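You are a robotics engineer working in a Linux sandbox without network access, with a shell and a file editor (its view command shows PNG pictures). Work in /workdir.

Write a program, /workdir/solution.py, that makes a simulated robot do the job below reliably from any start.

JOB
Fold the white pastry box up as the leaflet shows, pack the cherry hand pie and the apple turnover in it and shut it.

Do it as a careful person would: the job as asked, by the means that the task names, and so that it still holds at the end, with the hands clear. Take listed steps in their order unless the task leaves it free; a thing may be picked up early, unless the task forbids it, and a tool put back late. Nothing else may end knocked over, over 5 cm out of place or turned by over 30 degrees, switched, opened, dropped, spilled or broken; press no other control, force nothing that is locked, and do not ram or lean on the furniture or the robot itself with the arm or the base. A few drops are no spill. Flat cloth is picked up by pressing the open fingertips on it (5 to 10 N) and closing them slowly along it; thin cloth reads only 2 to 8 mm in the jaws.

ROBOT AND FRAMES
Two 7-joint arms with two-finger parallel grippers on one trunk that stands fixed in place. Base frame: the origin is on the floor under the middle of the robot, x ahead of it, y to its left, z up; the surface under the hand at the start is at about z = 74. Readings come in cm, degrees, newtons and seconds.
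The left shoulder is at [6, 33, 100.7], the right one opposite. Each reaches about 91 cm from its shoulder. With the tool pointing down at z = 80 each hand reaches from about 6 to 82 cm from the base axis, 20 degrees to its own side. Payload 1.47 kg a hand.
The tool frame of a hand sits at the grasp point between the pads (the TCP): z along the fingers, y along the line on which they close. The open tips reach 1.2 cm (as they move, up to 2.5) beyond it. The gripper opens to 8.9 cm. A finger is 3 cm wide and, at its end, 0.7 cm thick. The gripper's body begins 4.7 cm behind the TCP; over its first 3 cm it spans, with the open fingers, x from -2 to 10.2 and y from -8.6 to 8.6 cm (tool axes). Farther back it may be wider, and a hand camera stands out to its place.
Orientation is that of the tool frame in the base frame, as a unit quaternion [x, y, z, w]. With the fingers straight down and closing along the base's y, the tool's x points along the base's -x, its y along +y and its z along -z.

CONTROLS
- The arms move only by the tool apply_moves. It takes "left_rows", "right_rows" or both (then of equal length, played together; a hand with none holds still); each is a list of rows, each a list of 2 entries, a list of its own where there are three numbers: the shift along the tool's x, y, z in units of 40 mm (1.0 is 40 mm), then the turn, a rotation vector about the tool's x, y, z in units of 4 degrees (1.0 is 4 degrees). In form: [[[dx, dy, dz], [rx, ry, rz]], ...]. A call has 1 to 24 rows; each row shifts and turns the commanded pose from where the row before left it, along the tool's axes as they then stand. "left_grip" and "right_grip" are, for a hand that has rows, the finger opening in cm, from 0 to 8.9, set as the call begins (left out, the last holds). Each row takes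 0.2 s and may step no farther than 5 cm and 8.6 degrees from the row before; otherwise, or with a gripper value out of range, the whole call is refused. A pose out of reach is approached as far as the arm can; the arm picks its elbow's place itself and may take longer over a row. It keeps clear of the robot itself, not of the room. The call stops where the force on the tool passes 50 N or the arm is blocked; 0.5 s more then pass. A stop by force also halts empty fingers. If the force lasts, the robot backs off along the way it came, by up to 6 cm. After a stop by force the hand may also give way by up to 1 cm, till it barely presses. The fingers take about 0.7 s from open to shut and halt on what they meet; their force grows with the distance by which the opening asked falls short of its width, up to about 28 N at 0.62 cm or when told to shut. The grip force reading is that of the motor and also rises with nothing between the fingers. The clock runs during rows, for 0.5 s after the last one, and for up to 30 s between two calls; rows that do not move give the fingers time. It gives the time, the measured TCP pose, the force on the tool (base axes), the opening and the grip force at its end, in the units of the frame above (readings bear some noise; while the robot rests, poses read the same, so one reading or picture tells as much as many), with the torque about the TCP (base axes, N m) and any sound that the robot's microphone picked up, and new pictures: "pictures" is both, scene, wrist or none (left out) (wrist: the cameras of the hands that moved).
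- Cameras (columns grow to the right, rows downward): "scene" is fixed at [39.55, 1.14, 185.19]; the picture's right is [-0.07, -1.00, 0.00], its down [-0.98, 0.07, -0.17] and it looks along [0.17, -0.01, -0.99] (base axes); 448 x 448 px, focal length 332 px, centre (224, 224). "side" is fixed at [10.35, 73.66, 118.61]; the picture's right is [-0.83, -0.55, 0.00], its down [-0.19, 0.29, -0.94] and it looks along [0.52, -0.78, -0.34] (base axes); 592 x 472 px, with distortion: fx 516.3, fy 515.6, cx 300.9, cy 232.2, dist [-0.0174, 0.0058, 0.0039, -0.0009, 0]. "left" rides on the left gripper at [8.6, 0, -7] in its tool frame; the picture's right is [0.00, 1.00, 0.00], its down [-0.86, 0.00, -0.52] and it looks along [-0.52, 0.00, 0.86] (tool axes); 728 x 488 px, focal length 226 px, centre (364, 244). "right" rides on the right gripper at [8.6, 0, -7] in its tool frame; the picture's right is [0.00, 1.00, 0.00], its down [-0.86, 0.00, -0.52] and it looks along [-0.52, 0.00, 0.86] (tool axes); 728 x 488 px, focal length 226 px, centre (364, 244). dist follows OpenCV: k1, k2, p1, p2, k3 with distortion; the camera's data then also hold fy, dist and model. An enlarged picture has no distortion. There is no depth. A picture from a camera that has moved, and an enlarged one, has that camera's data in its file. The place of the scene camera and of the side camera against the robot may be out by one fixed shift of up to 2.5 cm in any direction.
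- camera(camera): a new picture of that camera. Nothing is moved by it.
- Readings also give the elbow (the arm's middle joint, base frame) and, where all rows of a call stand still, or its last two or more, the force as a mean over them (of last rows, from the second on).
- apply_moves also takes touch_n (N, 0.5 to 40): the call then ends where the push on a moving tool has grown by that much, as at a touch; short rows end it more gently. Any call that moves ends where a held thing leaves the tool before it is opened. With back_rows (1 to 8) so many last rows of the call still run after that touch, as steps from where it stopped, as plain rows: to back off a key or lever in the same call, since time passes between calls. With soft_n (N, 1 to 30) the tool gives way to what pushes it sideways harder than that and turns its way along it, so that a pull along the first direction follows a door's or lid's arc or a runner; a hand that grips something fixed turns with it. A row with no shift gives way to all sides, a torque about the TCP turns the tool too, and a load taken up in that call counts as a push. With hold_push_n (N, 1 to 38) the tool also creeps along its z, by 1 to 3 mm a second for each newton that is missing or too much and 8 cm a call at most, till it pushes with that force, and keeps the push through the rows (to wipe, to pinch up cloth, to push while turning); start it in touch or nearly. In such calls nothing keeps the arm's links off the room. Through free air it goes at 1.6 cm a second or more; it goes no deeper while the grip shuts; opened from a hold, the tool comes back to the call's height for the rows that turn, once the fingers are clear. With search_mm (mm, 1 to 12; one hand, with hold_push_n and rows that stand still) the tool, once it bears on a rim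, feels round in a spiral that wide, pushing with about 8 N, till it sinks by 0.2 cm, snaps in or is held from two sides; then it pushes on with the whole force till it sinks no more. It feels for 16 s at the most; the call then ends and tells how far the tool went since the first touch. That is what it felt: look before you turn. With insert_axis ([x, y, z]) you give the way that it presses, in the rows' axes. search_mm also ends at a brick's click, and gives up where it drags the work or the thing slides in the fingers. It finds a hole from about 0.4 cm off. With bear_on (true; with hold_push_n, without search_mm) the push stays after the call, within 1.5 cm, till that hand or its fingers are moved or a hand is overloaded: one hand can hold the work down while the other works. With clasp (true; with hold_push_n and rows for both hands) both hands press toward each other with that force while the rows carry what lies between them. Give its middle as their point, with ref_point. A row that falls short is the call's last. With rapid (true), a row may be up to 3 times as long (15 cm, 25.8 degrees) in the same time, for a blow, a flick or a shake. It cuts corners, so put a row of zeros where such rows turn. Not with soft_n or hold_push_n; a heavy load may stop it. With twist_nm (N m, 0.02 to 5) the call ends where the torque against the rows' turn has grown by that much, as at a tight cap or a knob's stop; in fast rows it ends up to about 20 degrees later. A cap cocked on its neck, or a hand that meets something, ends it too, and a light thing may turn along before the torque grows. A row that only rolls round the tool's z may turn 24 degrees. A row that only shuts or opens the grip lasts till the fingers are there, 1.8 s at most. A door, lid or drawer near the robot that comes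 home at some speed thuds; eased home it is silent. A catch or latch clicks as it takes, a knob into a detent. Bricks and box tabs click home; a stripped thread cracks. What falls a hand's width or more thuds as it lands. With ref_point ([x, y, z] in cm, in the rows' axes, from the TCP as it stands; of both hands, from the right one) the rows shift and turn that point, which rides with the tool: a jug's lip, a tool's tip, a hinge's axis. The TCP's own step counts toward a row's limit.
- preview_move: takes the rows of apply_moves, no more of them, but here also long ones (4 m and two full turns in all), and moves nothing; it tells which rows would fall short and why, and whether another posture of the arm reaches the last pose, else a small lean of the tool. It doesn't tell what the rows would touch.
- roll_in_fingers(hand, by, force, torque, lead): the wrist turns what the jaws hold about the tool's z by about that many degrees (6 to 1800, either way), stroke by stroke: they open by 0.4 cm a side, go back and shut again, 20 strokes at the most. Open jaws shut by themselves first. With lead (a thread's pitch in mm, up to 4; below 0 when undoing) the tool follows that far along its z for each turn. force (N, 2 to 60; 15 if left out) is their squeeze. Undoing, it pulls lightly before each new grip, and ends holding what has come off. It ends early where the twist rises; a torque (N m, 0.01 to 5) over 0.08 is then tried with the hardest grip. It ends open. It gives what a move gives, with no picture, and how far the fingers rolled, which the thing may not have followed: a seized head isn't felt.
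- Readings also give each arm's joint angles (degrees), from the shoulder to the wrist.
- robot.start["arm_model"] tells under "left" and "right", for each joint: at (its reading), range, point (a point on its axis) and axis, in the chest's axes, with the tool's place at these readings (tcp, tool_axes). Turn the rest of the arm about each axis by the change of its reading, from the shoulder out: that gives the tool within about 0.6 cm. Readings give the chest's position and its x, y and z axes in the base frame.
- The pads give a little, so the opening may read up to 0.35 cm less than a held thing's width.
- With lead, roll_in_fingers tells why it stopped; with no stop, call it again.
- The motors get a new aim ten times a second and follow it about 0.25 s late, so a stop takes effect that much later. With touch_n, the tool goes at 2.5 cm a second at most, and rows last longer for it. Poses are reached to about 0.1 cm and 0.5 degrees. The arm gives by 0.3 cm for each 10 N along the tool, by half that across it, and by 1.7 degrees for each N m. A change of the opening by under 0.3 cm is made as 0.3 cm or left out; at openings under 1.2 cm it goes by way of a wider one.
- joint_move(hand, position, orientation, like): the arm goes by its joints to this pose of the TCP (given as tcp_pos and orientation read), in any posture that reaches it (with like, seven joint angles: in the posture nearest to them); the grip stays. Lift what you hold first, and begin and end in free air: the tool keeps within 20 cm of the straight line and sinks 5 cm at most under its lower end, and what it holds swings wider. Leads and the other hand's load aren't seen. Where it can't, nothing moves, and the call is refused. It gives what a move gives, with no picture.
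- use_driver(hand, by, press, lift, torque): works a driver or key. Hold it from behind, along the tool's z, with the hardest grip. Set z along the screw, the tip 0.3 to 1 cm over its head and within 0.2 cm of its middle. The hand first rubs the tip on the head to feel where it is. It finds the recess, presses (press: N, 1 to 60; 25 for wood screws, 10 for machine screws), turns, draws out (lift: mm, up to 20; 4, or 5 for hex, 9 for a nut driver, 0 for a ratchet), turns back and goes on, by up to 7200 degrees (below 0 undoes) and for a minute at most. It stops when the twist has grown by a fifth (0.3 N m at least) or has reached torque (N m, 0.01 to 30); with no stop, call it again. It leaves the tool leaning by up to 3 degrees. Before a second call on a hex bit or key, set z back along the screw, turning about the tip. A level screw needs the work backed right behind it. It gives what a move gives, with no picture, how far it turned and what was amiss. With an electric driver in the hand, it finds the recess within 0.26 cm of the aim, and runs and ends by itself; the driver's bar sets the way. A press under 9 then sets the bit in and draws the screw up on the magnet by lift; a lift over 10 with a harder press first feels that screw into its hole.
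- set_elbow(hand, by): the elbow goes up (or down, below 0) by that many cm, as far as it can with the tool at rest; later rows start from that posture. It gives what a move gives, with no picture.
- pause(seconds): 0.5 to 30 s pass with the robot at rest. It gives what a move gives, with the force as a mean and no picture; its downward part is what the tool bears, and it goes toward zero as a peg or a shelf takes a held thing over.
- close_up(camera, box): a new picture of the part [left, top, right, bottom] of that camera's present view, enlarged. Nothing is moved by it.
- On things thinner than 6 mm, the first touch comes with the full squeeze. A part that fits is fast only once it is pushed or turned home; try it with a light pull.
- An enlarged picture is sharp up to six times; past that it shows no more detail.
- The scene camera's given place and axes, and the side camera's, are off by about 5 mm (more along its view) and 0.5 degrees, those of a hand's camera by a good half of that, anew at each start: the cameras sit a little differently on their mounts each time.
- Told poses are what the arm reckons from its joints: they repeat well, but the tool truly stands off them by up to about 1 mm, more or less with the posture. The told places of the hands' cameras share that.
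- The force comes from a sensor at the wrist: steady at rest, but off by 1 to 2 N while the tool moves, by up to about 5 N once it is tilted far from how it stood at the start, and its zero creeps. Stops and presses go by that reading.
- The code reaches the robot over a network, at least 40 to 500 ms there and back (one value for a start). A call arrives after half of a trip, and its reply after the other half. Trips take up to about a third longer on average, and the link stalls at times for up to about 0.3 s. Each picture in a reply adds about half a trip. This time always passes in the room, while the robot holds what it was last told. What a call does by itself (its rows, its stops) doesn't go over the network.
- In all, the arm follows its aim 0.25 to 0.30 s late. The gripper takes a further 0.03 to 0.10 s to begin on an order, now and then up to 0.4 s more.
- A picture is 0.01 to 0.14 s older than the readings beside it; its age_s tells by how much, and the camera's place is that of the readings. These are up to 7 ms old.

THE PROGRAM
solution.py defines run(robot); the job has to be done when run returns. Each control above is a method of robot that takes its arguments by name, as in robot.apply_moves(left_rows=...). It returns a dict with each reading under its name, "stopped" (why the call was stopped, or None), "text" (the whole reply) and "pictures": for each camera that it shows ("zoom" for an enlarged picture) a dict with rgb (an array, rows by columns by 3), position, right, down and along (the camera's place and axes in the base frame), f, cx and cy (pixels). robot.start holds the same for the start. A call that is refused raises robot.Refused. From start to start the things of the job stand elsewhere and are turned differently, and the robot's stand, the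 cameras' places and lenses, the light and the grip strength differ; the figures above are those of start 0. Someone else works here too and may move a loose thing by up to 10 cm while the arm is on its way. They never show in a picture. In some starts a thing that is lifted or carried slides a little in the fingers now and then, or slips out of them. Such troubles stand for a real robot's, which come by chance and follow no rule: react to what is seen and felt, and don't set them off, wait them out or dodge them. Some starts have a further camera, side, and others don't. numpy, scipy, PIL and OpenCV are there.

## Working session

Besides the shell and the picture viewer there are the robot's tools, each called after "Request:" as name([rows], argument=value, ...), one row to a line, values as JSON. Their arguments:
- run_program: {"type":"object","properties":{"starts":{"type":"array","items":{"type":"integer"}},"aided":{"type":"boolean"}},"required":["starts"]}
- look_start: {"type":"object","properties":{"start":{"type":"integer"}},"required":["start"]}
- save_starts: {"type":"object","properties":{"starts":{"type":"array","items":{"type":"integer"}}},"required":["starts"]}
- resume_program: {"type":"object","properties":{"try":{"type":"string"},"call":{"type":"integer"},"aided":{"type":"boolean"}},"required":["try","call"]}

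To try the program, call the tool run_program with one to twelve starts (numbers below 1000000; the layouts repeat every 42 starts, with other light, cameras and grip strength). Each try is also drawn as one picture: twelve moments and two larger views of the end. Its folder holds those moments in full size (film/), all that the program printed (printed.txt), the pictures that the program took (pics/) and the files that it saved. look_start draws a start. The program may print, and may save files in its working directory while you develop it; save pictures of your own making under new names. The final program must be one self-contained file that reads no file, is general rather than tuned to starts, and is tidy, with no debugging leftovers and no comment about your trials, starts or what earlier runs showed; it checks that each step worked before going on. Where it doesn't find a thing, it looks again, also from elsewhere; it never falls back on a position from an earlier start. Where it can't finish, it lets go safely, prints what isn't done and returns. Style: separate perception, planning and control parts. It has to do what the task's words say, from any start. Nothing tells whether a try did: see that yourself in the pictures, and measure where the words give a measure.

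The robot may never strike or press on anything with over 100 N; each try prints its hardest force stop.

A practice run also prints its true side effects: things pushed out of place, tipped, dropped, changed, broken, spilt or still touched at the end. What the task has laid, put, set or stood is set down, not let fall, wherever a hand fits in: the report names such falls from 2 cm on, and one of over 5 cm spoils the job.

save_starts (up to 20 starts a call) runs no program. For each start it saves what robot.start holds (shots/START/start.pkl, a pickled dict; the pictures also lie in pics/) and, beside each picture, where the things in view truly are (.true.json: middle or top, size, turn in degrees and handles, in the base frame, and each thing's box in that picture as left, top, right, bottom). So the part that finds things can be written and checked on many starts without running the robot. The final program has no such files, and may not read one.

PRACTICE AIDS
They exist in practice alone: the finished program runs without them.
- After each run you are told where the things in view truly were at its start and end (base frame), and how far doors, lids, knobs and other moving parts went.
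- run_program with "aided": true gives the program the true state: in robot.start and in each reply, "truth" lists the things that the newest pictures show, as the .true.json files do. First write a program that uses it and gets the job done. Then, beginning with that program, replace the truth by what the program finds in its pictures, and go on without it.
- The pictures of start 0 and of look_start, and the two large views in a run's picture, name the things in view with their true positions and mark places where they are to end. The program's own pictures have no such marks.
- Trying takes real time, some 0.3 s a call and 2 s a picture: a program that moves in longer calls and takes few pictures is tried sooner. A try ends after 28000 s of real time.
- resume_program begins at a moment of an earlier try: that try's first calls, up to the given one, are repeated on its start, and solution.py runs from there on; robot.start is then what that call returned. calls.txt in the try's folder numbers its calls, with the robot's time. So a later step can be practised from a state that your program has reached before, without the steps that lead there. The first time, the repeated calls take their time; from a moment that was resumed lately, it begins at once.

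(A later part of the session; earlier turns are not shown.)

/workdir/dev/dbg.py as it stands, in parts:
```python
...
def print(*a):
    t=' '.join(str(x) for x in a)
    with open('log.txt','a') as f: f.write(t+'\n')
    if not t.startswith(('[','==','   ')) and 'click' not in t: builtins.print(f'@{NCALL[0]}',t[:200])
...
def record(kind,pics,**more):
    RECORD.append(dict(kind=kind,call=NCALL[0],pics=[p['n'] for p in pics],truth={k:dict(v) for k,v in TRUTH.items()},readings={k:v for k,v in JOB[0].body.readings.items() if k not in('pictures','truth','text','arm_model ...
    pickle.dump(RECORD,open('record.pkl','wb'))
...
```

```bash
cd /workdir; sed -n '/== 9/,$p' runs/060_start9/log.txt | cut -c1-150 | head -32; grep -n "364" runs/060_start8/log.txt | cut -c1-200; sed -n 396,418p runs/060_start9/calls.txt | tr '\n' ';'; python3 - <<'E'
import pickle
from PIL import Image
import glob
R=pickle.load(open('/workdir/runs/060_start9/record.pkl','rb'))
fs=[]
for r in R:
    if 395<r['call']<430:
        for n in r['pics']:
            g=glob.glob(f'/workdir/runs/060_start9/pics/{n+0:03d}_*.png'); print(r['call'],r['kind'],n,g)
import os
print([f for f in sorted(os.listdir('/workdir/runs/060_start9/pics')) if f.endswith('png')][-62:-30])
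E
```

```text
== 9 packing the cherry hand pie @373
[375] joint_move left [  1 -42  -8 141  -2  47  -6] -> [-11  28   5  63  -2  90 -97] dt 2.9 
[377] pastries c [71.4 41.9] -90 err 0.1 +0
[394] pastries c [55.4  2.7] -85 err 0.2 +0
[397] 917s lr (51.9,3.0,95)  | q 0.97 err -0.08 +0.21 -0.0  cpu 0.1
== 10 packing the apple turnover @397
[399] joint_move right [ 33 -51 -30 140 -32  54  17] -> [ 3 27 -4 63  2 90 87] dt 3.4 
[401] pastries a [ 67.7 -32.3] -90 err 0.1 -1
The apple turnover was not carried all the way, as it slipped out of the fingers.
[416] pastries c [55.6  1.5] -90 err 1.1 -5
[420] pastries c [55.3  1.7] -98 err 0.9 -12 a [54.2 -4.3] -45 err 1.3 -17 BAD
[423] 964s lr (51.9,3.0,95)  | q 0.94 err -0.07 +0.22 -0.0  cpu 0.1
[425] joint_move right [ 26 -48 -25 140 -26  52  13] -> [33 17 -3 78  1 85 75] dt 2.4 
[427] pastries c [54.7  0. ] -128 err 2.7 -43 BAD
[431] pastries c [55.3  1.7] -98 err 0.9 -12 a [54.2 -4.3] -45 err 1.3 -17 BAD
[432] joint_move right [ 28 -43 -12 140 -22  50  25] -> [33 17 -2 78  1 84 76] dt 5.9 
[434] pastries c [54.7  0.2] -128 err 2.5 -43 BAD
[438] pastries c [55.3  1.7] -98 err 0.9 -12 a [54.2 -4.3] -45 err 1.3 -17 BAD
[439] joint_move right [ 28 -43 -12 140 -22  50  26] -> [32 17 -2 78  1 85 76] dt 6.0 
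[441] pastries c [54.7  0.2] -128 err 2.5 -43 BAD
[445] pastries c [55.3  1.7] -98 err 0.9 -12 a [54.2 -4.3] -45 err 1.3 -17 BAD
[446] joint_move right [ 27 -42 -12 140 -22  50  25] -> [32 18 -2 78  1 85 76] dt 6.2 
[448] pastries c [54.5  0. ] -128 err 2.7 -43 BAD
[452] pastries c [55.3  1.7] -98 err 0.9 -12 a [54.2 -4.3] -45 err 1.3 -17 BAD
[453] joint_move right [ 27 -43 -11 140 -22  50  26] -> [33 18 -2 78  1 85 75] dt 5.9 
[455] pastries c [54.7  0. ] -128 err 2.7 -43 BAD
[459] pastries c [55.3  1.7] -98 err 0.9 -12 a [54.2 -4.3] -45 err 1.3 -17 BAD
[460] joint_move right [ 27 -43 -12 140 -22  50  26] -> [32 18 -2 78  0 85 76] dt 5.6 
[462] pastries c [54.5  0. ] -128 err 2.7 -43 BAD
[466] pastries c [55.3  1.7] -98 err 0.9 -12 a [54.2 -4.3] -45 err 1.3 -17 BAD
Trying again, as the apple turnover cannot be taken up.
[473] 1052s lr (51.9,3.0,95) NBE=88 | q 0.96 err -0.08 +0.20 -0.0  cpu 3.2
61:[364] set_elbow left [ 20  33  29  99 -18  53 -36] -> [ 27  31  20  99 -12  52 -39] dt 1.1 
62:  !! 364 left hand out of reach, : row 1
396 917.0 s camera;397 917.5 s camera;398 920.2 s apply_moves;399 923.6 s joint_move;400 925.7 s apply_moves;401 926.0 s camera;402 928.0 s apply_moves;403 931.6 s apply_moves;404 933.1 s apply_moves;405 934.4 s apply_moves;406 935.6 s apply_moves;407 936.9 s apply_moves;408 938.3 s apply_moves;409 939.8 s apply_moves;410 941.6 s apply_moves;411 945.2 s apply_moves;412 948.0 s apply_moves;413 949.2 s apply_moves;414 950.7 s apply_moves;415 951.9 s apply_moves;416 952.2 s camera;417 957.7 s apply_moves;418 958.0 s camera;397 measure 75 []
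397 measure 76 []
401 pastries 77 []
416 pastries 78 []
420 pastries 79 ['/workdir/runs/060_start9/pics/079_left.png']
420 pastries 80 ['/workdir/runs/060_start9/pics/080_right.png']
420 pastries 81 []
423 measure 82 []
423 measure 83 []
427 pastries 84 []
['507_right.png', '509_left.png', '510_right.png', '511_scene.png', '514_right.png', '516_left.png', '517_right.png', '518_scene.png', '524_left.png', '525_right.png', '529_right.png', '531_left.png', '532_right.png', '533_scene.png', '536_right.png', '538_left.png', '539_right.png', '540_scene.png', '543_right.png', '545_left.png', '546_right.png', '547_scene.png', '550_right.png', '552_left.png', '553_right.png', '554_scene.png', '557_right.png', '559_left.png', '560_right.png', '561_scene.png', '564_right.png', '566_left.png']
```

```bash
cd /workdir; ls; wc -l src/*.py; cat src/a_head.py src/b_control.py
```

```text
__pycache__
dev
old
pics
runs
shots
solution.py
src
start0
  173 src/a_head.py
  262 src/b_control.py
  369 src/c1_model.py
  106 src/c2_pastry.py
  320 src/d_plan.py
  665 src/e_job.py
 1895 total
"""Fold the pastry box as the leaflet shows, pack both pastries and shut it.

The file has five parts: geometry, control of the arms, perception, planning
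of the finger paths, and the job itself.  Lengths are in cm, angles in degrees.
"""
import re
from collections import namedtuple

import cv2
import numpy as np
from scipy import ndimage
from scipy.spatial.transform import Rotation


class Trouble(Exception):
    """A step cannot be done or did not work."""


# ======================================================================
# Geometry
# ======================================================================

UP = np.array([0.0, 0.0, 1.0])
AHEAD = np.array([1.0, 0.0, 0.0])
TABLE_HEIGHT = 74.0

# The shut fingers form a blade; its end lies this far beyond the TCP.
TIP = 2.45
BLADE_HALF_WIDTH = 1.5
FINGER_THICKNESS = 0.65

# The blank, in its own frame: u across it, v from the front wall to the lid.
CARD = 0.16
HALF_U, HALF_V = 9.1, 8.97
SIDE_HEIGHT, WALL_HEIGHT = 5.45, 5.4
EAR_V, EAR_LENGTH = 8.71, 5.85
RIM, INNER_HEIGHT = 0.48, 5.3
LID_LENGTH, LID_HALF_U = 17.2, 8.75
WING_HEIGHT, FLAP_HEIGHT = 4.7, 4.6
LID_V = HALF_V + WALL_HEIGHT
FLAP_V = LID_V + LID_LENGTH

NEAR, FAR = -1, 1
FRONT, BACK = -1, 1
SIDE = {NEAR: "near side", FAR: "far side"}
WING = {NEAR: "near wing", FAR: "far wing"}
EAR = {(NEAR, FRONT): "near front ear", (FAR, FRONT): "far front ear",
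       (NEAR, BACK): "near back ear", (FAR, BACK): "far back ear"}
CREASES = [*SIDE.values(), *EAR.values(), "front wall", "rim", "inner wall",
           "back wall", "lid", "flap", *WING.values()]
TRAY = {*SIDE.values(), EAR[NEAR, FRONT], EAR[FAR, FRONT], "front wall", "rim", "inner wall"}

PIE, TURNOVER = "cherry hand pie", "apple turnover"
ARC = np.radians(np.linspace(0.0, 180.0, 13))
OUTLINES = {PIE: np.stack([4.65 * np.cos(ARC), 4.9 * np.sin(ARC) - 2.45], axis=1),
            TURNOVER: np.array([(4.75, -2.0), (0.4, 2.55), (-0.4, 2.55), (-4.75, -2.0), (-4.4, -2.55), (4.4, -2.55)])}


def unit(vector):
    vector = np.asarray(vector, float)
    return vector / np.linalg.norm(vector)


def level(vector):
    return np.array([vector[0], vector[1], 0.0])


def sind(angle):
    return np.sin(np.radians(angle))


def cosd(angle):
    return np.cos(np.radians(angle))


def wrap(angle):
    return (angle + 180.0) % 360.0 - 180.0


def bearing(vector):
    return np.degrees(np.arctan2(vector[1], vector[0]))


def compass(angle):
    return np.array([cosd(angle), sind(angle), 0.0])


def turn(axis, angle):
    return Rotation.from_rotvec(unit(axis) * np.radians(angle)).as_matrix()


def rotvec(first, second):
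    """The turn from one orientation to another, in the axes of the first."""
    return np.degrees(Rotation.from_matrix(first.T @ second).as_rotvec())


def aim(fingers, camera):
    """Tool axes with the fingers along one direction and the camera on the side of another."""
    z = unit(fingers)
    x = unit(np.asarray(camera, float) - z * np.dot(camera, z))
    return np.stack([x, np.cross(z, x), z], axis=1)


def leaning(away, tilt):
    """The way the fingers point when the hand leans off to one side."""
    return -UP * cosd(tilt) - unit(away) * sind(tilt)


def pose_at(point, axes, spot=(0.0, 0.0, TIP)):
    """The tool pose that puts a spot of the tool (tool axes) on a point."""
    return np.asarray(point, float) - axes @ np.asarray(spot, float), axes


def shifted(pose, shift):
    return pose[0] + np.asarray(shift, float), pose[1]


def swung(pose, point, axis, angle):
    """A pose after a turn about a line."""
    rotation = turn(axis, angle)
    return point + rotation @ (pose[0] - point), rotation @ pose[1]


class Box:
    """Where the box lies and how far each crease is folded.

    Its u axis points away from the robot, v to the lid and w up from the table.
    """

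    def __init__(self, origin, heading, angles=None):
        self.origin = np.array(origin, float)
        self.heading = wrap(heading)
        self.angles = dict(angles or dict.fromkeys(CREASES, 0.0))
        self.sense = 1 if self.heading > 0 else -1
        self.v = compass(heading)
        self.u = self.sense * np.cross(self.v, UP)
        self.axes = np.stack([self.u, self.v, UP], axis=1)

    def at(self, u, v, w=0.0):
        return self.origin + self.along(u, v, w)

    def along(self, u, v, w=0.0):
        return self.axes @ np.array([u, v, w], float)

    def rising(self, angle):
        """The direction of a panel that has turned up from v by an angle."""
        return self.along(0.0, cosd(angle), sind(angle))

    def local(self, points):
        return (np.asarray(points, float) - self.origin) @ self.axes

    def folded(self, angles):
        """This box, with some creases at other angles."""
        return Box(self.origin, self.heading, {**self.angles, **angles})

    def towards(self, goal, share=1.0):
        """This box, moved a share of the way to where another lies."""
        return Box(self.origin + share * (goal.origin - self.origin),
                   self.heading + share * wrap(goal.heading - self.heading), self.angles)

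    def offset(self, other):
        """How far and by what angle another box lies from this one."""
        return np.linalg.norm(level(other.origin - self.origin)), abs(wrap(other.heading - self.heading))


class Pastry(namedtuple("Pastry", "name centre direction")):
    """A pastry on the table; its straight side runs along `direction`, with the rest of it to the left."""

    @property
    def outline(self):
        return self.centre + OUTLINES[self.name] @ np.array([self.direction, np.cross(UP, self.direction)])


# ======================================================================
# Control
# ======================================================================

STILL = [[0.0, 0.0, 0.0], [0.0, 0.0, 0.0]]
MAX_ROWS = 24
FAST, STEADY, SLOW = 4.5, 1.3, 0.6
SIDEWAYS_GIVE = 0.06
WRIST_LENGTH, ARM_REACH = 26.7, 68.5


class Arm:
    """One arm: its readings, and moves given as tool poses in the base frame."""

    def __init__(self, body, name, side):
        self.body, self.name, self.side = body, name, side
        self.shoulder = np.array([6.0, 33.0 * side, 100.7])

    def reading(self, key):
        return self.body.readings[f"{self.name}_{key}"]

    @property
    def pose(self):
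        return (np.array(self.reading("tcp_pos"), float),
                Rotation.from_quat(self.reading("orientation")).as_matrix())

    @property
    def tip(self):
        position, axes = self.pose
        return position + TIP * axes[:, 2]

    @property
    def force(self):
        return np.array(self.reading("ft_force"), float)

    @property
    def gap(self):
        return self.reading("finger_gap")

    @property
    def squeeze(self):
        return self.reading("grasp_force")

    def bulk(self):
        """Balls (centre, radius) that cover the hand and the arm."""
        position, axes = self.pose
        jaw = self.gap / 2
        balls = [((0.0, sign * y, z), radius) for sign in (1, -1)
                 for y, z, radius in ((jaw + 0.2, 1.2, 1.9), (jaw + 0.5, -0.8, 2.1), (jaw + 1.2, -3.0, 2.4),
                                      (2.8 + 0.7 * jaw, -6.0, 3.0))]
        balls += [((x, 0.0, z), radius) for x, z, radius in ((4.5, -8.0, 2.5), (8.6, -8.0, 3.3), (0.0, -8.0, 4.6),
                                                              (0.0, -12.0, 5.0), (0.0, -16.0, 5.2), (0.0, -20.0, 6.0))]
        wrist, elbow = position - 25.0 * axes[:, 2], np.array(self.reading("elbow"), float)
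        links = [*np.linspace(wrist, elbow, 8), *np.linspace(elbow, self.shoulder, 6)]
        return [(position + axes @ centre, radius) for centre, radius in balls] + [(point, 8.5) for point in links]

    def reach(self, point):
        """The level distance of a point from the shoulder."""
        return np.linalg.norm(level(point - self.shoulder))

    def within_reach(self, pose):
        """A pose, drawn in towards the shoulder as far as the arm's length asks for."""
        wrist = pose[0] - WRIST_LENGTH * pose[1][:, 2] - self.shoulder
        excess = np.linalg.norm(level(wrist)) - np.sqrt(ARM_REACH ** 2 - wrist[2] ** 2)
        return shifted(pose, -max(0.0, excess) * unit(level(wrist)))

    def raised(self, pose, height):
        """A pose that lies at a height at least."""
        return self.within_reach(shifted(pose, (height - pose[0][2]) * UP)) if height > pose[0][2] else pose

    def twist(self, position, axes):
        """How far the camera is turned from the way in which the arm reaches out."""
        upright = Rotation.align_vectors([-UP], [axes[:, 2]])[0].as_matrix()
        return wrap(bearing(upright @ axes[:, 0]) - bearing(position - 20.0 * axes[:, 2] - self.shoulder))

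    def glide(self, start, goal):
        """A straight way between two poses on which the wrist turns clear of its stop."""
        wrist = self.side * self.reading("joint angles")[6]
        twists = [wrist + wrap(self.twist(*start) - wrist), self.twist(*goal)]
        count = 1 + int(max(np.linalg.norm(goal[0] - start[0]) / 13.0, abs(twists[1] - twists[0]) / 24.0))
        path = []
        for share in np.arange(1, count) / count:
            position = (1 - share) * start[0] + share * goal[0]
            axes = aim((1 - share) * start[1][:, 2] + share * goal[1][:, 2], AHEAD)
            miss = (1 - share) * twists[0] + share * twists[1] - self.twist(position, axes)
            path.append((position, axes @ turn(UP, -miss)))
        return path + [goal]

    def route(self, goal, height):
        """A way to a pose by way of a safe height."""
        rise = self.raised(self.pose, height)
        return [rise, *self.glide(rise, self.raised(goal, height)), goal]

    @property
    def wrist_bent_back(self):
        return self.reading("joint angles")[5] < 10.0

    @property
    def contorted(self):
        angles = self.reading("joint angles")
        return self.wrist_bent_back or abs(angles[2]) > 70.0 or abs(angles[4]) > 70.0

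    def straighten(self, pose):
        """Go to a pose in free air by the joints, so that the elbow ends up and the wrist is not flipped."""
        position, axes = pose
        outward = bearing(position - 20.0 * axes[:, 2] - self.shoulder)
        like = [-self.side * outward, 15.0, 0.0, 100.0, 0.0, 70.0, self.side * self.twist(*pose)]
        try:
            self.body.call("joint_move", hand=self.name, position=position.tolist(),
                           orientation=Rotation.from_matrix(axes).as_quat().tolist(), like=[float(a) for a in like])
        except Trouble as trouble:
            print(f"The {self.name} arm keeps its posture, as {trouble}.")

    def raise_elbow(self):
        """Bring the elbow back up; it drifts sideways while the wrist turns."""
        if abs(self.reading("joint angles")[2]) > 25.0:
            self.body.call("set_elbow", hand=self.name, by=20.0)

    def move(self, path, step=FAST, grip=None, **options):
        """Follow a pose or a list of poses.  Returns whether a touch ended the move."""
        path = [path] if isinstance(path, tuple) else path
        return self.body.move({self: path}, step, {self: grip}, **options)

    def shift(self, shift, step=FAST, **options):
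        return self.move(shifted(self.pose, shift), step, **options)

    def approach(self, goal):
        self.body.approach({self: goal})

    def travel(self, goal, height, grip=None):
        """Go to a pose through free air; from the height of the walls on, the hand feels its way straight down."""
        self.move(self.route(self.raised(shifted(goal, 1.5 * UP), TABLE_HEIGHT + 9.5), height), grip=grip)
        self.approach(goal)

    def lower(self, height):
        """Lower a load till it touches or the hand is at a height.  Returns whether it got about that far."""
        self.shift((height - self.pose[0][2]) * UP, SLOW, touch_n=2.5)
        return self.pose[0][2] < height + 1.5

    def stay(self, rows=1, grip=None, **options):
        """Stand still for some rows, to work the fingers or to press."""
        if grip is not None:
            options[f"{self.name}_grip"] = grip
        self.body.call("apply_moves", **{f"{self.name}_rows": [STILL] * rows}, **options)

    def close_gently(self, start, steps):
        """Close the jaws in small steps till, once settled, they bear lightly.  Returns whether they hold something."""
        for gap in start - 0.3 * np.arange(1, steps + 1):
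            self.stay(2, grip=float(gap))
            if self.squeeze > 0.9:
                self.stay(3)
                if self.squeeze > 2.4:
                    break
        return self.squeeze > 0.9

    def keeps_hold(self):
        """Whether the load is still in the jaws; a grip that has slackened is drawn up."""
        return self.squeeze > 1.5 or self.close_gently(self.gap, 1)

    def bear(self, force):
        """Press on what lies just under the fingers and stay pressing, with the sideways push eased off."""
        self.stay(4, hold_push_n=force)
        self.shift(SIDEWAYS_GIVE * level(self.force), settle=2, hold_push_n=force, bear_on=True)


class Body:
    """The robot: its two arms, its cameras and its newest readings."""

    def __init__(self, robot):
        self.robot = robot
        self.readings = dict(robot.start)
        self.clicks = 0
        self.table_corner = None
        self.left, self.right = Arm(self, "left", 1), Arm(self, "right", -1)
        self.arms = (self.left, self.right)

    def call(self, control, **arguments):
        try:
            reply = getattr(self.robot, control)(**arguments)
        except self.robot.Refused as refusal:
            raise Trouble(f"the robot refused a call: {refusal}") from refusal
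        self.readings.update(reply)
        self.clicks += sum(line.count("click") for line in reply["text"].splitlines() if line.startswith("heard"))
        return reply

    def picture(self, camera):
        return self.call("camera", camera=camera)["pictures"][camera]

    def withdraw(self, goals, height):
        """Take some hands, with their fingers shut, to poses high over the work."""
        for arm, goal in goals.items():
            if arm.wrist_bent_back:
                arm.move(arm.raised(arm.pose, goal[0][2]))
                arm.straighten(goal)
        self.move({arm: arm.route(goal, height) for arm, goal in goals.items()}, grips=dict.fromkeys(goals, 0.0))
        for arm, goal in goals.items():
            if arm.contorted:
                arm.straighten(goal)

    def approach(self, goals):
        """Go slowly to poses close by, without running into anything."""
        if self.move({arm: [goal] for arm, goal in goals.items()}, SLOW, touch_n=10.0):
            raise Trouble("something is in the fingers' way")

    @staticmethod
    def stops_along(paths, step):
        """Poses one row apart that lead each arm through its path, all arms in step."""
        stops, now = [], {arm: arm.pose for arm in paths}
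        for index in range(max(len(path) for path in paths.values())):
            goals = {arm: path[min(index, len(path) - 1)] for arm, path in paths.items()}
            legs = {arm: (goals[arm][0] - now[arm][0], rotvec(now[arm][1], goals[arm][1])) for arm in paths}
            parts = int(np.ceil(max(max(np.linalg.norm(shift) / step, np.linalg.norm(spin) / 8.4)
                                    for shift, spin in legs.values()) - 0.01))
            for share in np.arange(1, parts + 1) / max(parts, 1):
                stops.append({arm: (now[arm][0] + share * shift,
                                    now[arm][1] @ Rotation.from_rotvec(np.radians(share * spin)).as_matrix())
                              for arm, (shift, spin) in legs.items()})
            if parts:
                now = goals
        return stops

    def meets_table(self, pose):
        """Whether the fingers would be in the table, whose near upper corner (x, z) is known once it is felt."""
        edge, top = self.table_corner or (np.inf, 0.0)
        corners = [pose[0] + pose[1] @ (x, 0.0, TIP) for x in (-BLADE_HALF_WIDTH, BLADE_HALF_WIDTH)]
        return any(x > edge - 0.1 and z < top - 0.4 for x, _, z in corners)

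    @staticmethod
    def row(start, goal):
        return [(start[1].T @ (goal[0] - start[0]) / 4.0).tolist(), (rotvec(start[1], goal[1]) / 4.0).tolist()]

    def move(self, paths, step=FAST, grips=None, settle=0, loaded=False, **options):
        """Move one arm or both.  Returns whether a touch ended the move.

        A call stops when the fingers lose touch with what they held, and the move then
        goes on.  A `loaded` hand is checked for its load after each call.
        """
        stops = [{arm: arm.pose for arm in paths}, *self.stops_along(paths, step)]
        if "hold_push_n" not in options and any(self.meets_table(pose) for stop in stops[1:] for pose in stop.values()):
            raise Trouble("the fingers would meet the table")
        stops += stops[-1:] * max(settle, 2 - len(stops))
        options.update({f"{arm.name}_grip": gap for arm, gap in (grips or {}).items() if gap is not None})
        for first in range(0, len(stops) - 1, MAX_ROWS):
            part = stops[first:first + MAX_ROWS + 1]
            rows = {f"{arm.name}_rows": [self.row(a[arm], b[arm]) for a, b in zip(part, part[1:])] for arm in paths}
            stopped = self.call("apply_moves", **rows, **options)["stopped"]
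            if stopped and "as much as was asked" in stopped:
                return True
            if loaded and not all(arm.keeps_hold() for arm in paths):
                raise Trouble("it slipped out of the fingers")
            if stopped and "left the tool" in stopped:
                row = re.search(r"row (\d+)", stopped)
                rest = stops[first + (int(row.group(1)) if row else len(part) - 1):]
                return self.move({arm: [stop[arm] for stop in rest] for arm in paths}, step,
                                 settle=settle, loaded=loaded, **options)
            if stopped:
                raise Trouble(f"a move was stopped: {stopped}")
        for arm, path in paths.items():
            if "hold_push_n" not in options and np.linalg.norm(arm.pose[0] - path[-1][0]) > 2.0:
                raise Trouble(f"the {arm.name} hand did not get where it was sent")
        return False
```

```bash
cd /workdir; cat src/c2_pastry.py
```

```text
def outline_stencil(name, angle, cell):
    """Weights that count a pastry's area and, less and against it, a band round it."""
    half = int(7.0 / cell)
    mask = np.zeros((2 * half + 1,) * 2, np.uint8)
    corners = Pastry(name, np.zeros(3), compass(angle)).outline[:, 1::-1] / cell + half
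    cv2.fillConvexPoly(mask, np.round(16.0 * corners).astype(np.int32), 255, cv2.LINE_AA, 4)
    inside = mask.astype(np.float32) / 255.0
    band = (ndimage.distance_transform_edt(mask < 128) * cell < 1.3) - inside
    return inside * cell ** 2, np.clip(band, 0.0, 1.0).astype(np.float32) * cell ** 2


def find_pastries(view, centre, spans, cell):
    """What looks like pastry round a spot on the table: for each such thing, how well each outline fits it."""
    x, y = (np.arange(-span - 7.0, span + 7.0, cell) for span in spans)
    grid = centre + np.stack(np.broadcast_arrays(x[:, None], y, 0.8), axis=-1)
    pixels, depth = view.project(grid)
    seen = ((depth > 1.0) & ~view.lookup(view.hidden, pixels, True)).astype(np.float32)
    crust = seen * cv2.remap(view.crust_map(), pixels.astype(np.float32), None, cv2.INTER_LINEAR)
    crust = ndimage.grey_closing(crust, 1 + 2 * round(0.4 / cell))
    angles = np.arange(0.0, 360.0, 30.0 * cell)
    scores = {}
    for name in OUTLINES:
        stencils = [outline_stencil(name, angle, cell) for angle in angles]
        scores[name] = np.array([cv2.filter2D(crust, -1, 2.0 * inside - band) - cv2.filter2D(0.7 * seen + 0.3, -1, inside)
                                 for inside, band in stencils])
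    best = np.max([score.max(axis=0) for score in scores.values()], axis=0)
    finds = []
    for row, column in np.argwhere((best == ndimage.maximum_filter(best, int(8.0 / cell))) & (best > 8.0)):
        near = np.linalg.norm(grid - grid[row, column], axis=2) < 2.5
        fits = {}
        for name, score in scores.items():
            turning, place = np.unravel_index(score[:, near].argmax(), (len(angles), near.sum()))
            fits[name] = (score[:, near].max(), Pastry(name, grid[near][place] - 0.8 * UP, compass(angles[turning])))
        finds.append(fits)
    return finds


def name_pastries(finds, known):
    """Give each name to the find that it suits best, minding where the pastries were last seen."""
    def worth(name, fits):
        if fits is None:
            return 12.0
        score, pastry = fits[name]
        return score - (min(0.5 * np.linalg.norm(pastry.centre - known[name].centre), 7.0) if name in known else 0.0)

    pairs = [{PIE: pie, TURNOVER: turnover} for pie in (*finds, None) for turnover in (*finds, None)
             if not (pie and turnover) or np.linalg.norm(pie[PIE][1].centre - turnover[TURNOVER][1].centre) > 4.8]
    best = max(pairs, key=lambda pair: sum(worth(name, fits) for name, fits in pair.items()))
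    return {name: fits[name][1] for name, fits in best.items() if fits}


class Eyes:
    """Takes pictures and finds the box and the pastries in them."""

    def __init__(self, body):
        self.body = body
        self.mounts = {arm.name: np.zeros(6) for arm in body.arms}

    def view(self, camera):
        picture = self.body.picture(camera)
        robot_parts = [ball for arm in self.body.arms for ball in arm.bulk()]
        return View(camera, picture, robot_parts, self.mounts.get(camera, np.zeros(6)))

    def overview(self):
        return [self.view(camera) for camera in (*self.mounts, "scene")]

    def calibrate(self, blank, views):
        """Learn how the hands' cameras sit from views of the flat blank.  Gives the blank if all views agree."""
        mounts = {camera: np.zeros(6) for camera in self.mounts}
        blank = fit_box(blank, (), views[-2:], WIDE)
        doubt = np.array([2.0, 2.0, 4.0, *[0.01] * len(CREASES)])
        blank = Box(blank.origin, blank.heading)
        blank = refine(blank, state_of(blank), doubt, views, (12.0, 9.0, 6.0, 4.0, 3.0, 3.0, 2.0, 2.0), mounts)
        if min(judge(blank, [view])[1] for view in views) < 0.65:
            return None
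        self.mounts = mounts
        return blank

    @staticmethod
    def measure(expected, loose, free, views):
        """The box near where it is expected, or None.  If the `loose` creases do not explain it, all `free` ones may."""
        box = fit_box(expected, loose, views)
        if judge(box, views)[1] > 0.78:
            return box
        box = max((box, fit_box(expected, free, views, WIDE)), key=lambda fit: judge(fit, views)[0])
        return box if judge(box, views)[1] > 0.72 else None

    @staticmethod
    def search(shape, loose, views):
        """A box that is folded about like another, anywhere on the table, or None."""
        middle = Box((*WORK_MIDDLE, shape.origin[2]), shape.heading, shape.angles)
        box = scan(middle, views, (20.0, 46.0, 180.0), (2.0, 2.0, 6.0))
        close = [view for view in views if view.camera != "scene"]
        box = fit_box(Box(box.origin, box.heading, shape.angles), loose, close)
        return box if judge(box, close)[1] > 0.55 else None

    @staticmethod
    def pastries(views, known, table, around=None):
        """The pastries that show on the whole table or, more finely, round a spot."""
        centre, spans, cell = ((62.0, 0.0), (40.0, 62.0), 0.35) if around is None else (around[:2], (13.0, 13.0), 0.18)
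        finds = [(np.linalg.norm(fits[PIE][1].centre - view.eye), fits) for view in views
                 for fits in find_pastries(view, np.array([*centre, table]), spans, cell)]
        return name_pastries([{name: (score - 0.15 * max(distance - 50.0, 0.0), pastry)
                               for name, (score, pastry) in fits.items()} for distance, fits in finds], known)
```

```bash
cd /workdir; cat src/d_plan.py
```

```text
# ======================================================================
# Planning
# ======================================================================

Stations = namedtuple("Stations", "tray lid packing")

SLOT_U, SLOT_V = 3.6, -0.8
SURVEY_PLACES = (27.0, 15.0, 40.0)

# How far (cm, degrees) the box may lie from its station.
ROUGHLY, AT_THE_EDGE, DRAGGED, CARRIED = (4.0, 12.0), (2.0, 6.0), (1.3, 3.0), (0.7, 2.5)


def plan_stations(edge, table, sense):
    """Where the box lies while the tray is folded, while the lid is lifted, and from then on.

    At the first two the near panels hang over the table's edge, so that a finger
    gets under them.  The nearer the edge is, the farther the lid has to lie from
    the shoulder of the hand that lifts it.
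    """
    def station(x, y, heading=90.0):
        return Box((x, sense * y, table), sense * heading)

    return Stations(tray=station(edge + 10.8, np.interp(edge, [27.0, 42.0], [-1.0, -8.0])),
                    lid=station(edge + 9.8, np.interp(edge, [27.0, 32.0, 37.0, 42.0], [-37.0, -33.0, -25.0, -12.0])),
                    packing=station(edge + np.interp(edge, [34.0, 42.0], [12.5, 10.5]),
                                    np.interp(edge, [27.0, 42.0], [-10.0, 3.0]),
                                    np.interp(edge, [36.0, 42.0], [90.0, 95.0])))


def blank_areas(box):
    """Rectangles (box, u range, v range) that cover the flat blank."""
    return [(box, (-14.6, 14.6), (-14.6, 14.6)), (box, (-13.5, 13.5), (14.6, 31.5)), (box, (-8.7, 8.7), (-20.2, 36.2))]


def work_areas(blank, stations):
    """Rectangles on the table over which the card or the fingers pass."""
    areas = [area for share in np.linspace(0.2, 1.0, 5) for area in blank_areas(blank.towards(stations.tray, share))]
    areas += [(stations.tray, (-15.0, 19.0), (-14.0, 14.0)), (stations.tray, (-3.0, 3.0), (-26.0, 0.0))]
    return areas + lid_areas(stations.tray, stations)


def lid_areas(box, stations):
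    """Rectangles over which the card or the fingers pass once the tray is folded."""
    places = [box.towards(stations.lid, 0.5), stations.lid, stations.lid.towards(stations.packing, 0.5), stations.packing]
    areas = [area for place in places
             for area in ((place, (-9.5, 9.5), (-11.0, 36.2)), (place, (-13.5, 13.5), (15.0, 31.5)))]
    return areas + [(stations.packing, (0.0, 16.0), (25.0, 36.0)), (stations.packing, (-3.0, 3.0), (-26.0, 43.0))]


def clearance(points, areas):
    """How far some points stay from the nearest of some rectangles."""
    gaps = []
    for box, across, along in areas:
        u, v, _ = box.local(points).T
        gaps.append(np.hypot(u - np.clip(u, *across), v - np.clip(v, *along)).min())
    return min(gaps)


def parking_spot(arm, pastry, areas, edge):
    """The nearest spot in reach that is clear of the work and of the things at the back of the table."""
    room = np.array([(x, y, 0.0) for x in (-2.6, 2.6) for y in (-4.8, 0.0, 4.8)])
    spots = [np.array([edge + depth, arm.side * y, pastry.centre[2]])
             for depth in np.arange(8.0, 33.1, 1.0) for y in np.arange(20.0, 50.1, 2.0)]
    best = max((spot for spot in spots if arm.reach(spot) < ARM_REACH - 0.5),
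               key=lambda spot: (min(clearance(spot + room, areas), 3.0), -np.linalg.norm(spot - pastry.centre)))
    return Pastry(pastry.name, best, np.cross(UP, AHEAD))


def drag_spots(blank, goal, front, rear, edge):
    """For each hand a spot on the blank that it can press on all the way to the goal."""
    def usable(arm, spot):
        return all(point[0] > edge + 3.0 and arm.reach(point) < ARM_REACH
                   for point in (blank.at(*spot), goal.at(*spot)))

    flat = [(u, v) for v in (-17.0, -12.0, -7.0) for u in (0.0, -6.0, 6.0)]
    choices = {front: flat if blank.angles[SIDE[FAR]] < 45.0 else [(0.0, -3.0), (0.0, 1.0)],
               rear: [(u, v) for v in (27.0, 22.0, 17.0) for u in (0.0, 6.0, -6.0)]}
    spots = {arm: next((spot for spot in options if usable(arm, spot)), None) for arm, options in choices.items()}
    if None in spots.values():
        raise Trouble("the blank lies out of reach")
    return spots


def sweep(first, last, step):
    return np.linspace(first, last, int(np.ceil(abs(last - first) / step)) + 1)


def survey_pose(arm, y):
    """A pose from which a hand's camera sees its half of the table."""
    return np.array([45.0, arm.side * y, 112.0]), aim(leaning(-AHEAD, 34.0), AHEAD)


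def look_pose(arm, box, v, height):
    """A pose from which a hand's camera sees the whole width of the box."""
    return arm.within_reach((box.at(-1.6, v, height), aim(-UP, box.u)))


def study_pose(arm, point, spin):
    """A pose over a point, with the camera turned off the way in which the arm reaches out."""
    return arm.within_reach((point, aim(-UP, turn(UP, spin) @ level(point - arm.shoulder))))


def peer_pose(arm, point, distance=16.0):
    """A pose with the fingers pointing at a spot on the table."""
    outward = unit(level(point - arm.shoulder))
    fingers = leaning(-outward, np.interp(arm.reach(point), [62.0, 88.0], [0.0, 35.0]))
    return point - distance * fingers, aim(fingers, outward)


def fold_pose(hinge, inward, length, angle, tilt, camera, depth=1.5, floor=None):
    """The tool pose that holds a panel at an angle with the blade's narrow side.

    The panel turns about a level crease through `hinge`, towards `inward`.  Its
    edge rests on the blade `depth` above the end till the panel lies along the
    blade; from there on the blade's corner bears on its face.  `camera` is +1
    if the camera leads and -1 if it trails.  The blade stays above `floor`.
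    """
    panel = -inward * cosd(angle) + UP * sind(angle)
    outside = -inward * sind(angle) - UP * cosd(angle)
    fingers = leaning(-inward, tilt)
    corner = hinge + length * panel + CARD / 2 * outside
    if angle >= 90 - tilt:
        corner = corner - depth * panel
    elif floor is None:
        corner = corner + depth * fingers
    else:
        corner = corner + min(depth, (corner[2] - floor - 2 * BLADE_HALF_WIDTH * sind(tilt)) / cosd(tilt)) * fingers
    return pose_at(corner, aim(fingers, camera * inward), (camera * BLADE_HALF_WIDTH, 0.0, TIP))


def blank_lift_pose(box, angle):
    """The blade under the near edge of the blank, which turns about the far side's crease."""
    pose = fold_pose(box.at(HALF_U, 4.0, CARD / 2), box.u, 2 * HALF_U + SIDE_HEIGHT, angle, 20.0, 1, 1.8)
    return shifted(pose, 0.15 * box.u)


def side_pose(box, side, angle):
    """The blade against a side wall."""
    hinge = box.at(side * HALF_U, -4.0 * side, CARD / 2)
    if side == FAR:
        return fold_pose(hinge, -box.u, SIDE_HEIGHT, angle, 0.0, -1, floor=box.origin[2] + 0.2)
    tilt = np.interp(angle, [90.0, 150.0], [20.0, 0.0])
    return shifted(fold_pose(hinge, box.u, SIDE_HEIGHT, angle, tilt, 1), 0.15 * (angle < 62) * box.u)


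def upright_pose(box, side, distance):
    """The blade at a distance from where a side wall stands when it is upright."""
    return pose_at(box.at(side * (HALF_U + CARD / 2 + BLADE_HALF_WIDTH + distance), -4.0, 3.0), aim(-UP, box.u))


def ear_pose(box, side, end, angle):
    """The blade against an ear, along the ear's crease."""
    outward, onward, slope = side * box.u, end * box.v, box.angles[SIDE[side]]
    crease = outward * cosd(slope) + UP * sind(slope)
    inward = -outward * sind(slope) + UP * cosd(slope)
    ear = onward * cosd(angle) + inward * sind(angle)
    outside = onward * sind(angle) - inward * cosd(angle)
    axes = aim(-crease, box.u)
    reach = BLADE_HALF_WIDTH * abs(outside @ axes[:, 0]) + 1.2 * abs(outside @ axes[:, 1])
    root = box.at(side * HALF_U, end * EAR_V, CARD / 2)
    return pose_at(root + 3.0 * crease + 3.6 * ear + (reach + CARD / 2) * outside, axes)


def side_grip(box):
    """The jaws astride the near side, and the way up that side."""
    slope = box.angles[SIDE[NEAR]]
    upward = box.along(-cosd(slope), 0.0, sind(slope))
    return (box.at(-HALF_U, 3.0) + 4.2 * upward, aim(-upward * cosd(25.0) - box.v * sind(25.0), box.v)), upward


def front_wall_pose(box, angle):
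    """The blade against the end of the front wall, while the inner wall is still in line with it."""
    return fold_pose(box.at(0.0, -HALF_V, CARD / 2), box.v, 11.0, angle, 20.0, -1, 1.8, box.origin[2] + 0.2)


def inner_wall_grip(box, front, bend, distance=5.6):
    """The jaws astride the inner wall, which is bent against the front wall."""
    point = box.at(0.0, -HALF_V, CARD / 2)
    for length, angle in ((WALL_HEIGHT, front), (RIM, front + bend / 2), (distance, front + bend)):
        point = point + length * box.rising(180.0 - angle)
    return point, aim(leaning(-box.v, 90.0 - front - bend), box.u)


def jaw_pose(box, finger, v, w, gap, tilt=0.0):
    """Open jaws across the front wall, with the inner (+1) or outer (-1) finger's end at a place."""
    axes = aim(leaning(-box.v, tilt), box.u)
    return pose_at(box.at(5.0, v, w), axes, (0.0, finger * np.sign(axes[:, 1] @ box.v) * gap / 2, TIP))


def rim_press_pose(box):
    """The blade just over the rim of the front wall, clear of the hand that holds that wall."""
    return pose_at(box.at(-5.2, -8.45, 7.0), aim(leaning(box.along(-0.7, 0.7), 28.0), -box.v))


def tray_grip(box):
    """The jaws astride the locked front wall."""
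    return box.at(0.0, -HALF_V + RIM / 2, 5.0), aim(-UP, box.u)


def lid_slope(box):
    """The slope of the line from the back wall's foot to the lid's end."""
    return box.angles["back wall"] + 0.76 * box.angles["lid"]


def lid_point(box, slope, u, v, above=0.0):
    """A point of the lid while it is in line with the back wall."""
    return box.at(u, HALF_V, CARD / 2) + (v - HALF_V) * box.rising(slope) + above * box.rising(slope + 90.0)


def lid_lift_pose(box, slope):
    """The blade under the front edge of the near wing, which hangs over the table's edge."""
    away, tilt = box.along(-0.34, 0.94), 38.0
    axes = aim(leaning(away, tilt), -away)
    share = np.clip((slope - (78.0 - tilt)) / 12.0, 0.0, 1.0)
    beyond = (1 - share) * axes[:, 2] + share * unit(0.3 * box.u - box.rising(slope))
    return pose_at(lid_point(box, slope, -12.4, 29.7, -CARD / 2) + 2.0 * beyond, axes, (BLADE_HALF_WIDTH, 0.0, TIP))


def lid_press_pose(box, slope):
    """The blade on the inside of the lid."""
    axes = aim(leaning(-box.v, 20.0), box.u)
    spot = (0.0, -FINGER_THICKNESS * np.sign(axes[:, 1] @ box.v), TIP)
    return pose_at(lid_point(box, slope, 0.0, 19.0, 0.1), axes, spot)


def wing_pose(box, side, angle):
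    """The blade against a wing of the lid, which lies flat on the table."""
    tilt = np.interp(angle, [60.0, 130.0], [22.0, 0.0]) if side == NEAR else 0.0
    floor = box.origin[2] + 0.15 if side == FAR else None
    hinge = box.at(side * LID_HALF_U, 27.0, CARD / 2)
    return fold_pose(hinge, -side * box.u, WING_HEIGHT, angle, tilt, -side, 1.6, floor)


def wing_grip(box, angle):
    """The jaws astride the end of the far wing, with the fingers along its crease."""
    slope = lid_slope(box)
    outward = box.u * cosd(angle) + box.rising(slope + 90.0) * sind(angle)
    return lid_point(box, slope, LID_HALF_U, 30.0) + 3.2 * outward, aim(-box.rising(slope), outward)


def flap_grip(box, angle):
    """The jaws astride the flap; the hand stays steep enough to be clear of the table."""
    slope = lid_slope(box)
    return (lid_point(box, slope, 0.0, FLAP_V) + 4.0 * box.rising(slope + angle),
            aim(-box.rising(max(slope + angle, 28.0)), box.u))


def lid_end_pose(box, slope):
    """The blade under the end of the lid."""
    hinge = box.at(0.0, HALF_V, CARD / 2)
    return fold_pose(hinge, -box.v, FLAP_V - HALF_V, slope, 45.0, 1, 1.0, box.origin[2] + 0.3)


def lid_face_pose(box, back, lid, distance, tilt, camera=1):
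    """The blade's corner on the outside of the lid; `camera` is +1 if the camera leads and -1 if it trails."""
    slope = back + lid
    point = (box.at(0.0, HALF_V, CARD / 2) + WALL_HEIGHT * box.rising(back) + distance * box.rising(slope)
             + CARD / 2 * box.rising(slope - 90.0))
    return pose_at(point, aim(leaning(box.v, tilt), -camera * box.v), (camera * BLADE_HALF_WIDTH, 0.0, TIP))


def tuck_pose(box, lid, flap):
    """The blade's corner on the outside of the flap, with the back wall upright."""
    point = (box.at(0.0, HALF_V, CARD / 2 + WALL_HEIGHT) + LID_LENGTH * box.rising(90.0 + lid)
             + 1.8 * box.rising(90.0 + lid + flap) + CARD / 2 * box.rising(lid + flap))
    return pose_at(point, aim(leaning(-box.v, 20.0), -box.v), (-BLADE_HALF_WIDTH, 0.0, TIP))


def backstop_pose(box, end):
    """The blade's corner against the outside of the front or back wall."""
    height, tilt = (3.0, 40.0) if end == FRONT else (4.3, 22.0)
    return pose_at(box.at(0.0, end * (HALF_V + 0.17), height), aim(leaning(end * box.v, tilt), end * box.v),
                   (-BLADE_HALF_WIDTH, 0.0, TIP))


def pastry_grip(arm, pastry, twist=0.0):
    """The jaws astride a pastry, with the wrist as near to a twist as its stop allows."""
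    poses = [(pastry.centre + 2.6 * UP, aim(-UP, sign * pastry.direction)) for sign in (1, -1)]
    return min(poses, key=lambda pose: abs(arm.twist(*pose) - np.clip(twist, -55.0, 55.0)))


def rake_path(arm, pastry):
    """Two poses between which the parted fingers draw a far pastry into reach."""
    outward = unit(level(pastry.centre - arm.shoulder))
    behind = pastry.centre + (np.max((pastry.outline - pastry.centre) @ outward) + 1.4) * outward
    tilt = np.interp(arm.reach(behind), [75.0, 86.0, 90.0], [25.0, 48.0, 60.0])
    start = pose_at(behind + 0.7 * UP, aim(leaning(-outward, tilt), outward), (-BLADE_HALF_WIDTH, 0.0, TIP))
    return start, shifted(start, -(arm.reach(pastry.centre) - ARM_REACH + 5.0) * outward)


def lies_inside(box, pastry):
    """Whether a pastry lies in the tray, clear of where the wings and the flap come down."""
    return np.abs(box.local(pastry.outline)[:, :2]).max() < 8.0


def way_into(box, start, slot):
    """Points on the table from a pastry to its slot, round the upright lid: those passed low, and those passed high."""
    u, v, _ = box.local(start)
    if max(abs(u), abs(v)) < HALF_U + 7.0 and v < HALF_V:
        return [start], [slot]
    if v > 8.0:
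        corner = [box.at(17.2, v)] if u < 17.2 and v > 21.0 else []
        return [start, *corner, box.at(17.2, 8.0)], [box.at(14.8, 1.8), box.at(8.8, SLOT_V), slot]
    share = (HALF_U + 7.0) / max(abs(u), abs(v))
    return [start, box.at(share * u, min(share * v, 1.8))], [slot]


def carry_legs(arm, low, high, direction):
    """The paths of a held pastry: off the table, just over it while turning, and then at the height of the walls."""
    position, axes = arm.pose
    low, high = ([level(point) + position[2] * UP for point in points] for points in (low, high))
    attitudes = [attitude for _, attitude in arm.glide((position, axes), (low[-1], aim(-UP, direction)))]
    length = np.cumsum([0.0] + [np.linalg.norm(b - a) for a, b in zip(low, low[1:])])
    places = np.transpose([np.interp(np.linspace(0.0, length[-1], len(attitudes) + 1), length, column)
                           for column in np.transpose(low)]) + (1.2 if len(low) > 1 else 7.0) * UP
    legs = [[(position + 1.2 * UP, axes)], list(zip(places, [axes, *attitudes]))]
    return legs + [[(point + 7.0 * UP, attitudes[-1]) for point in (low[-1], *high)]] if high else legs
```

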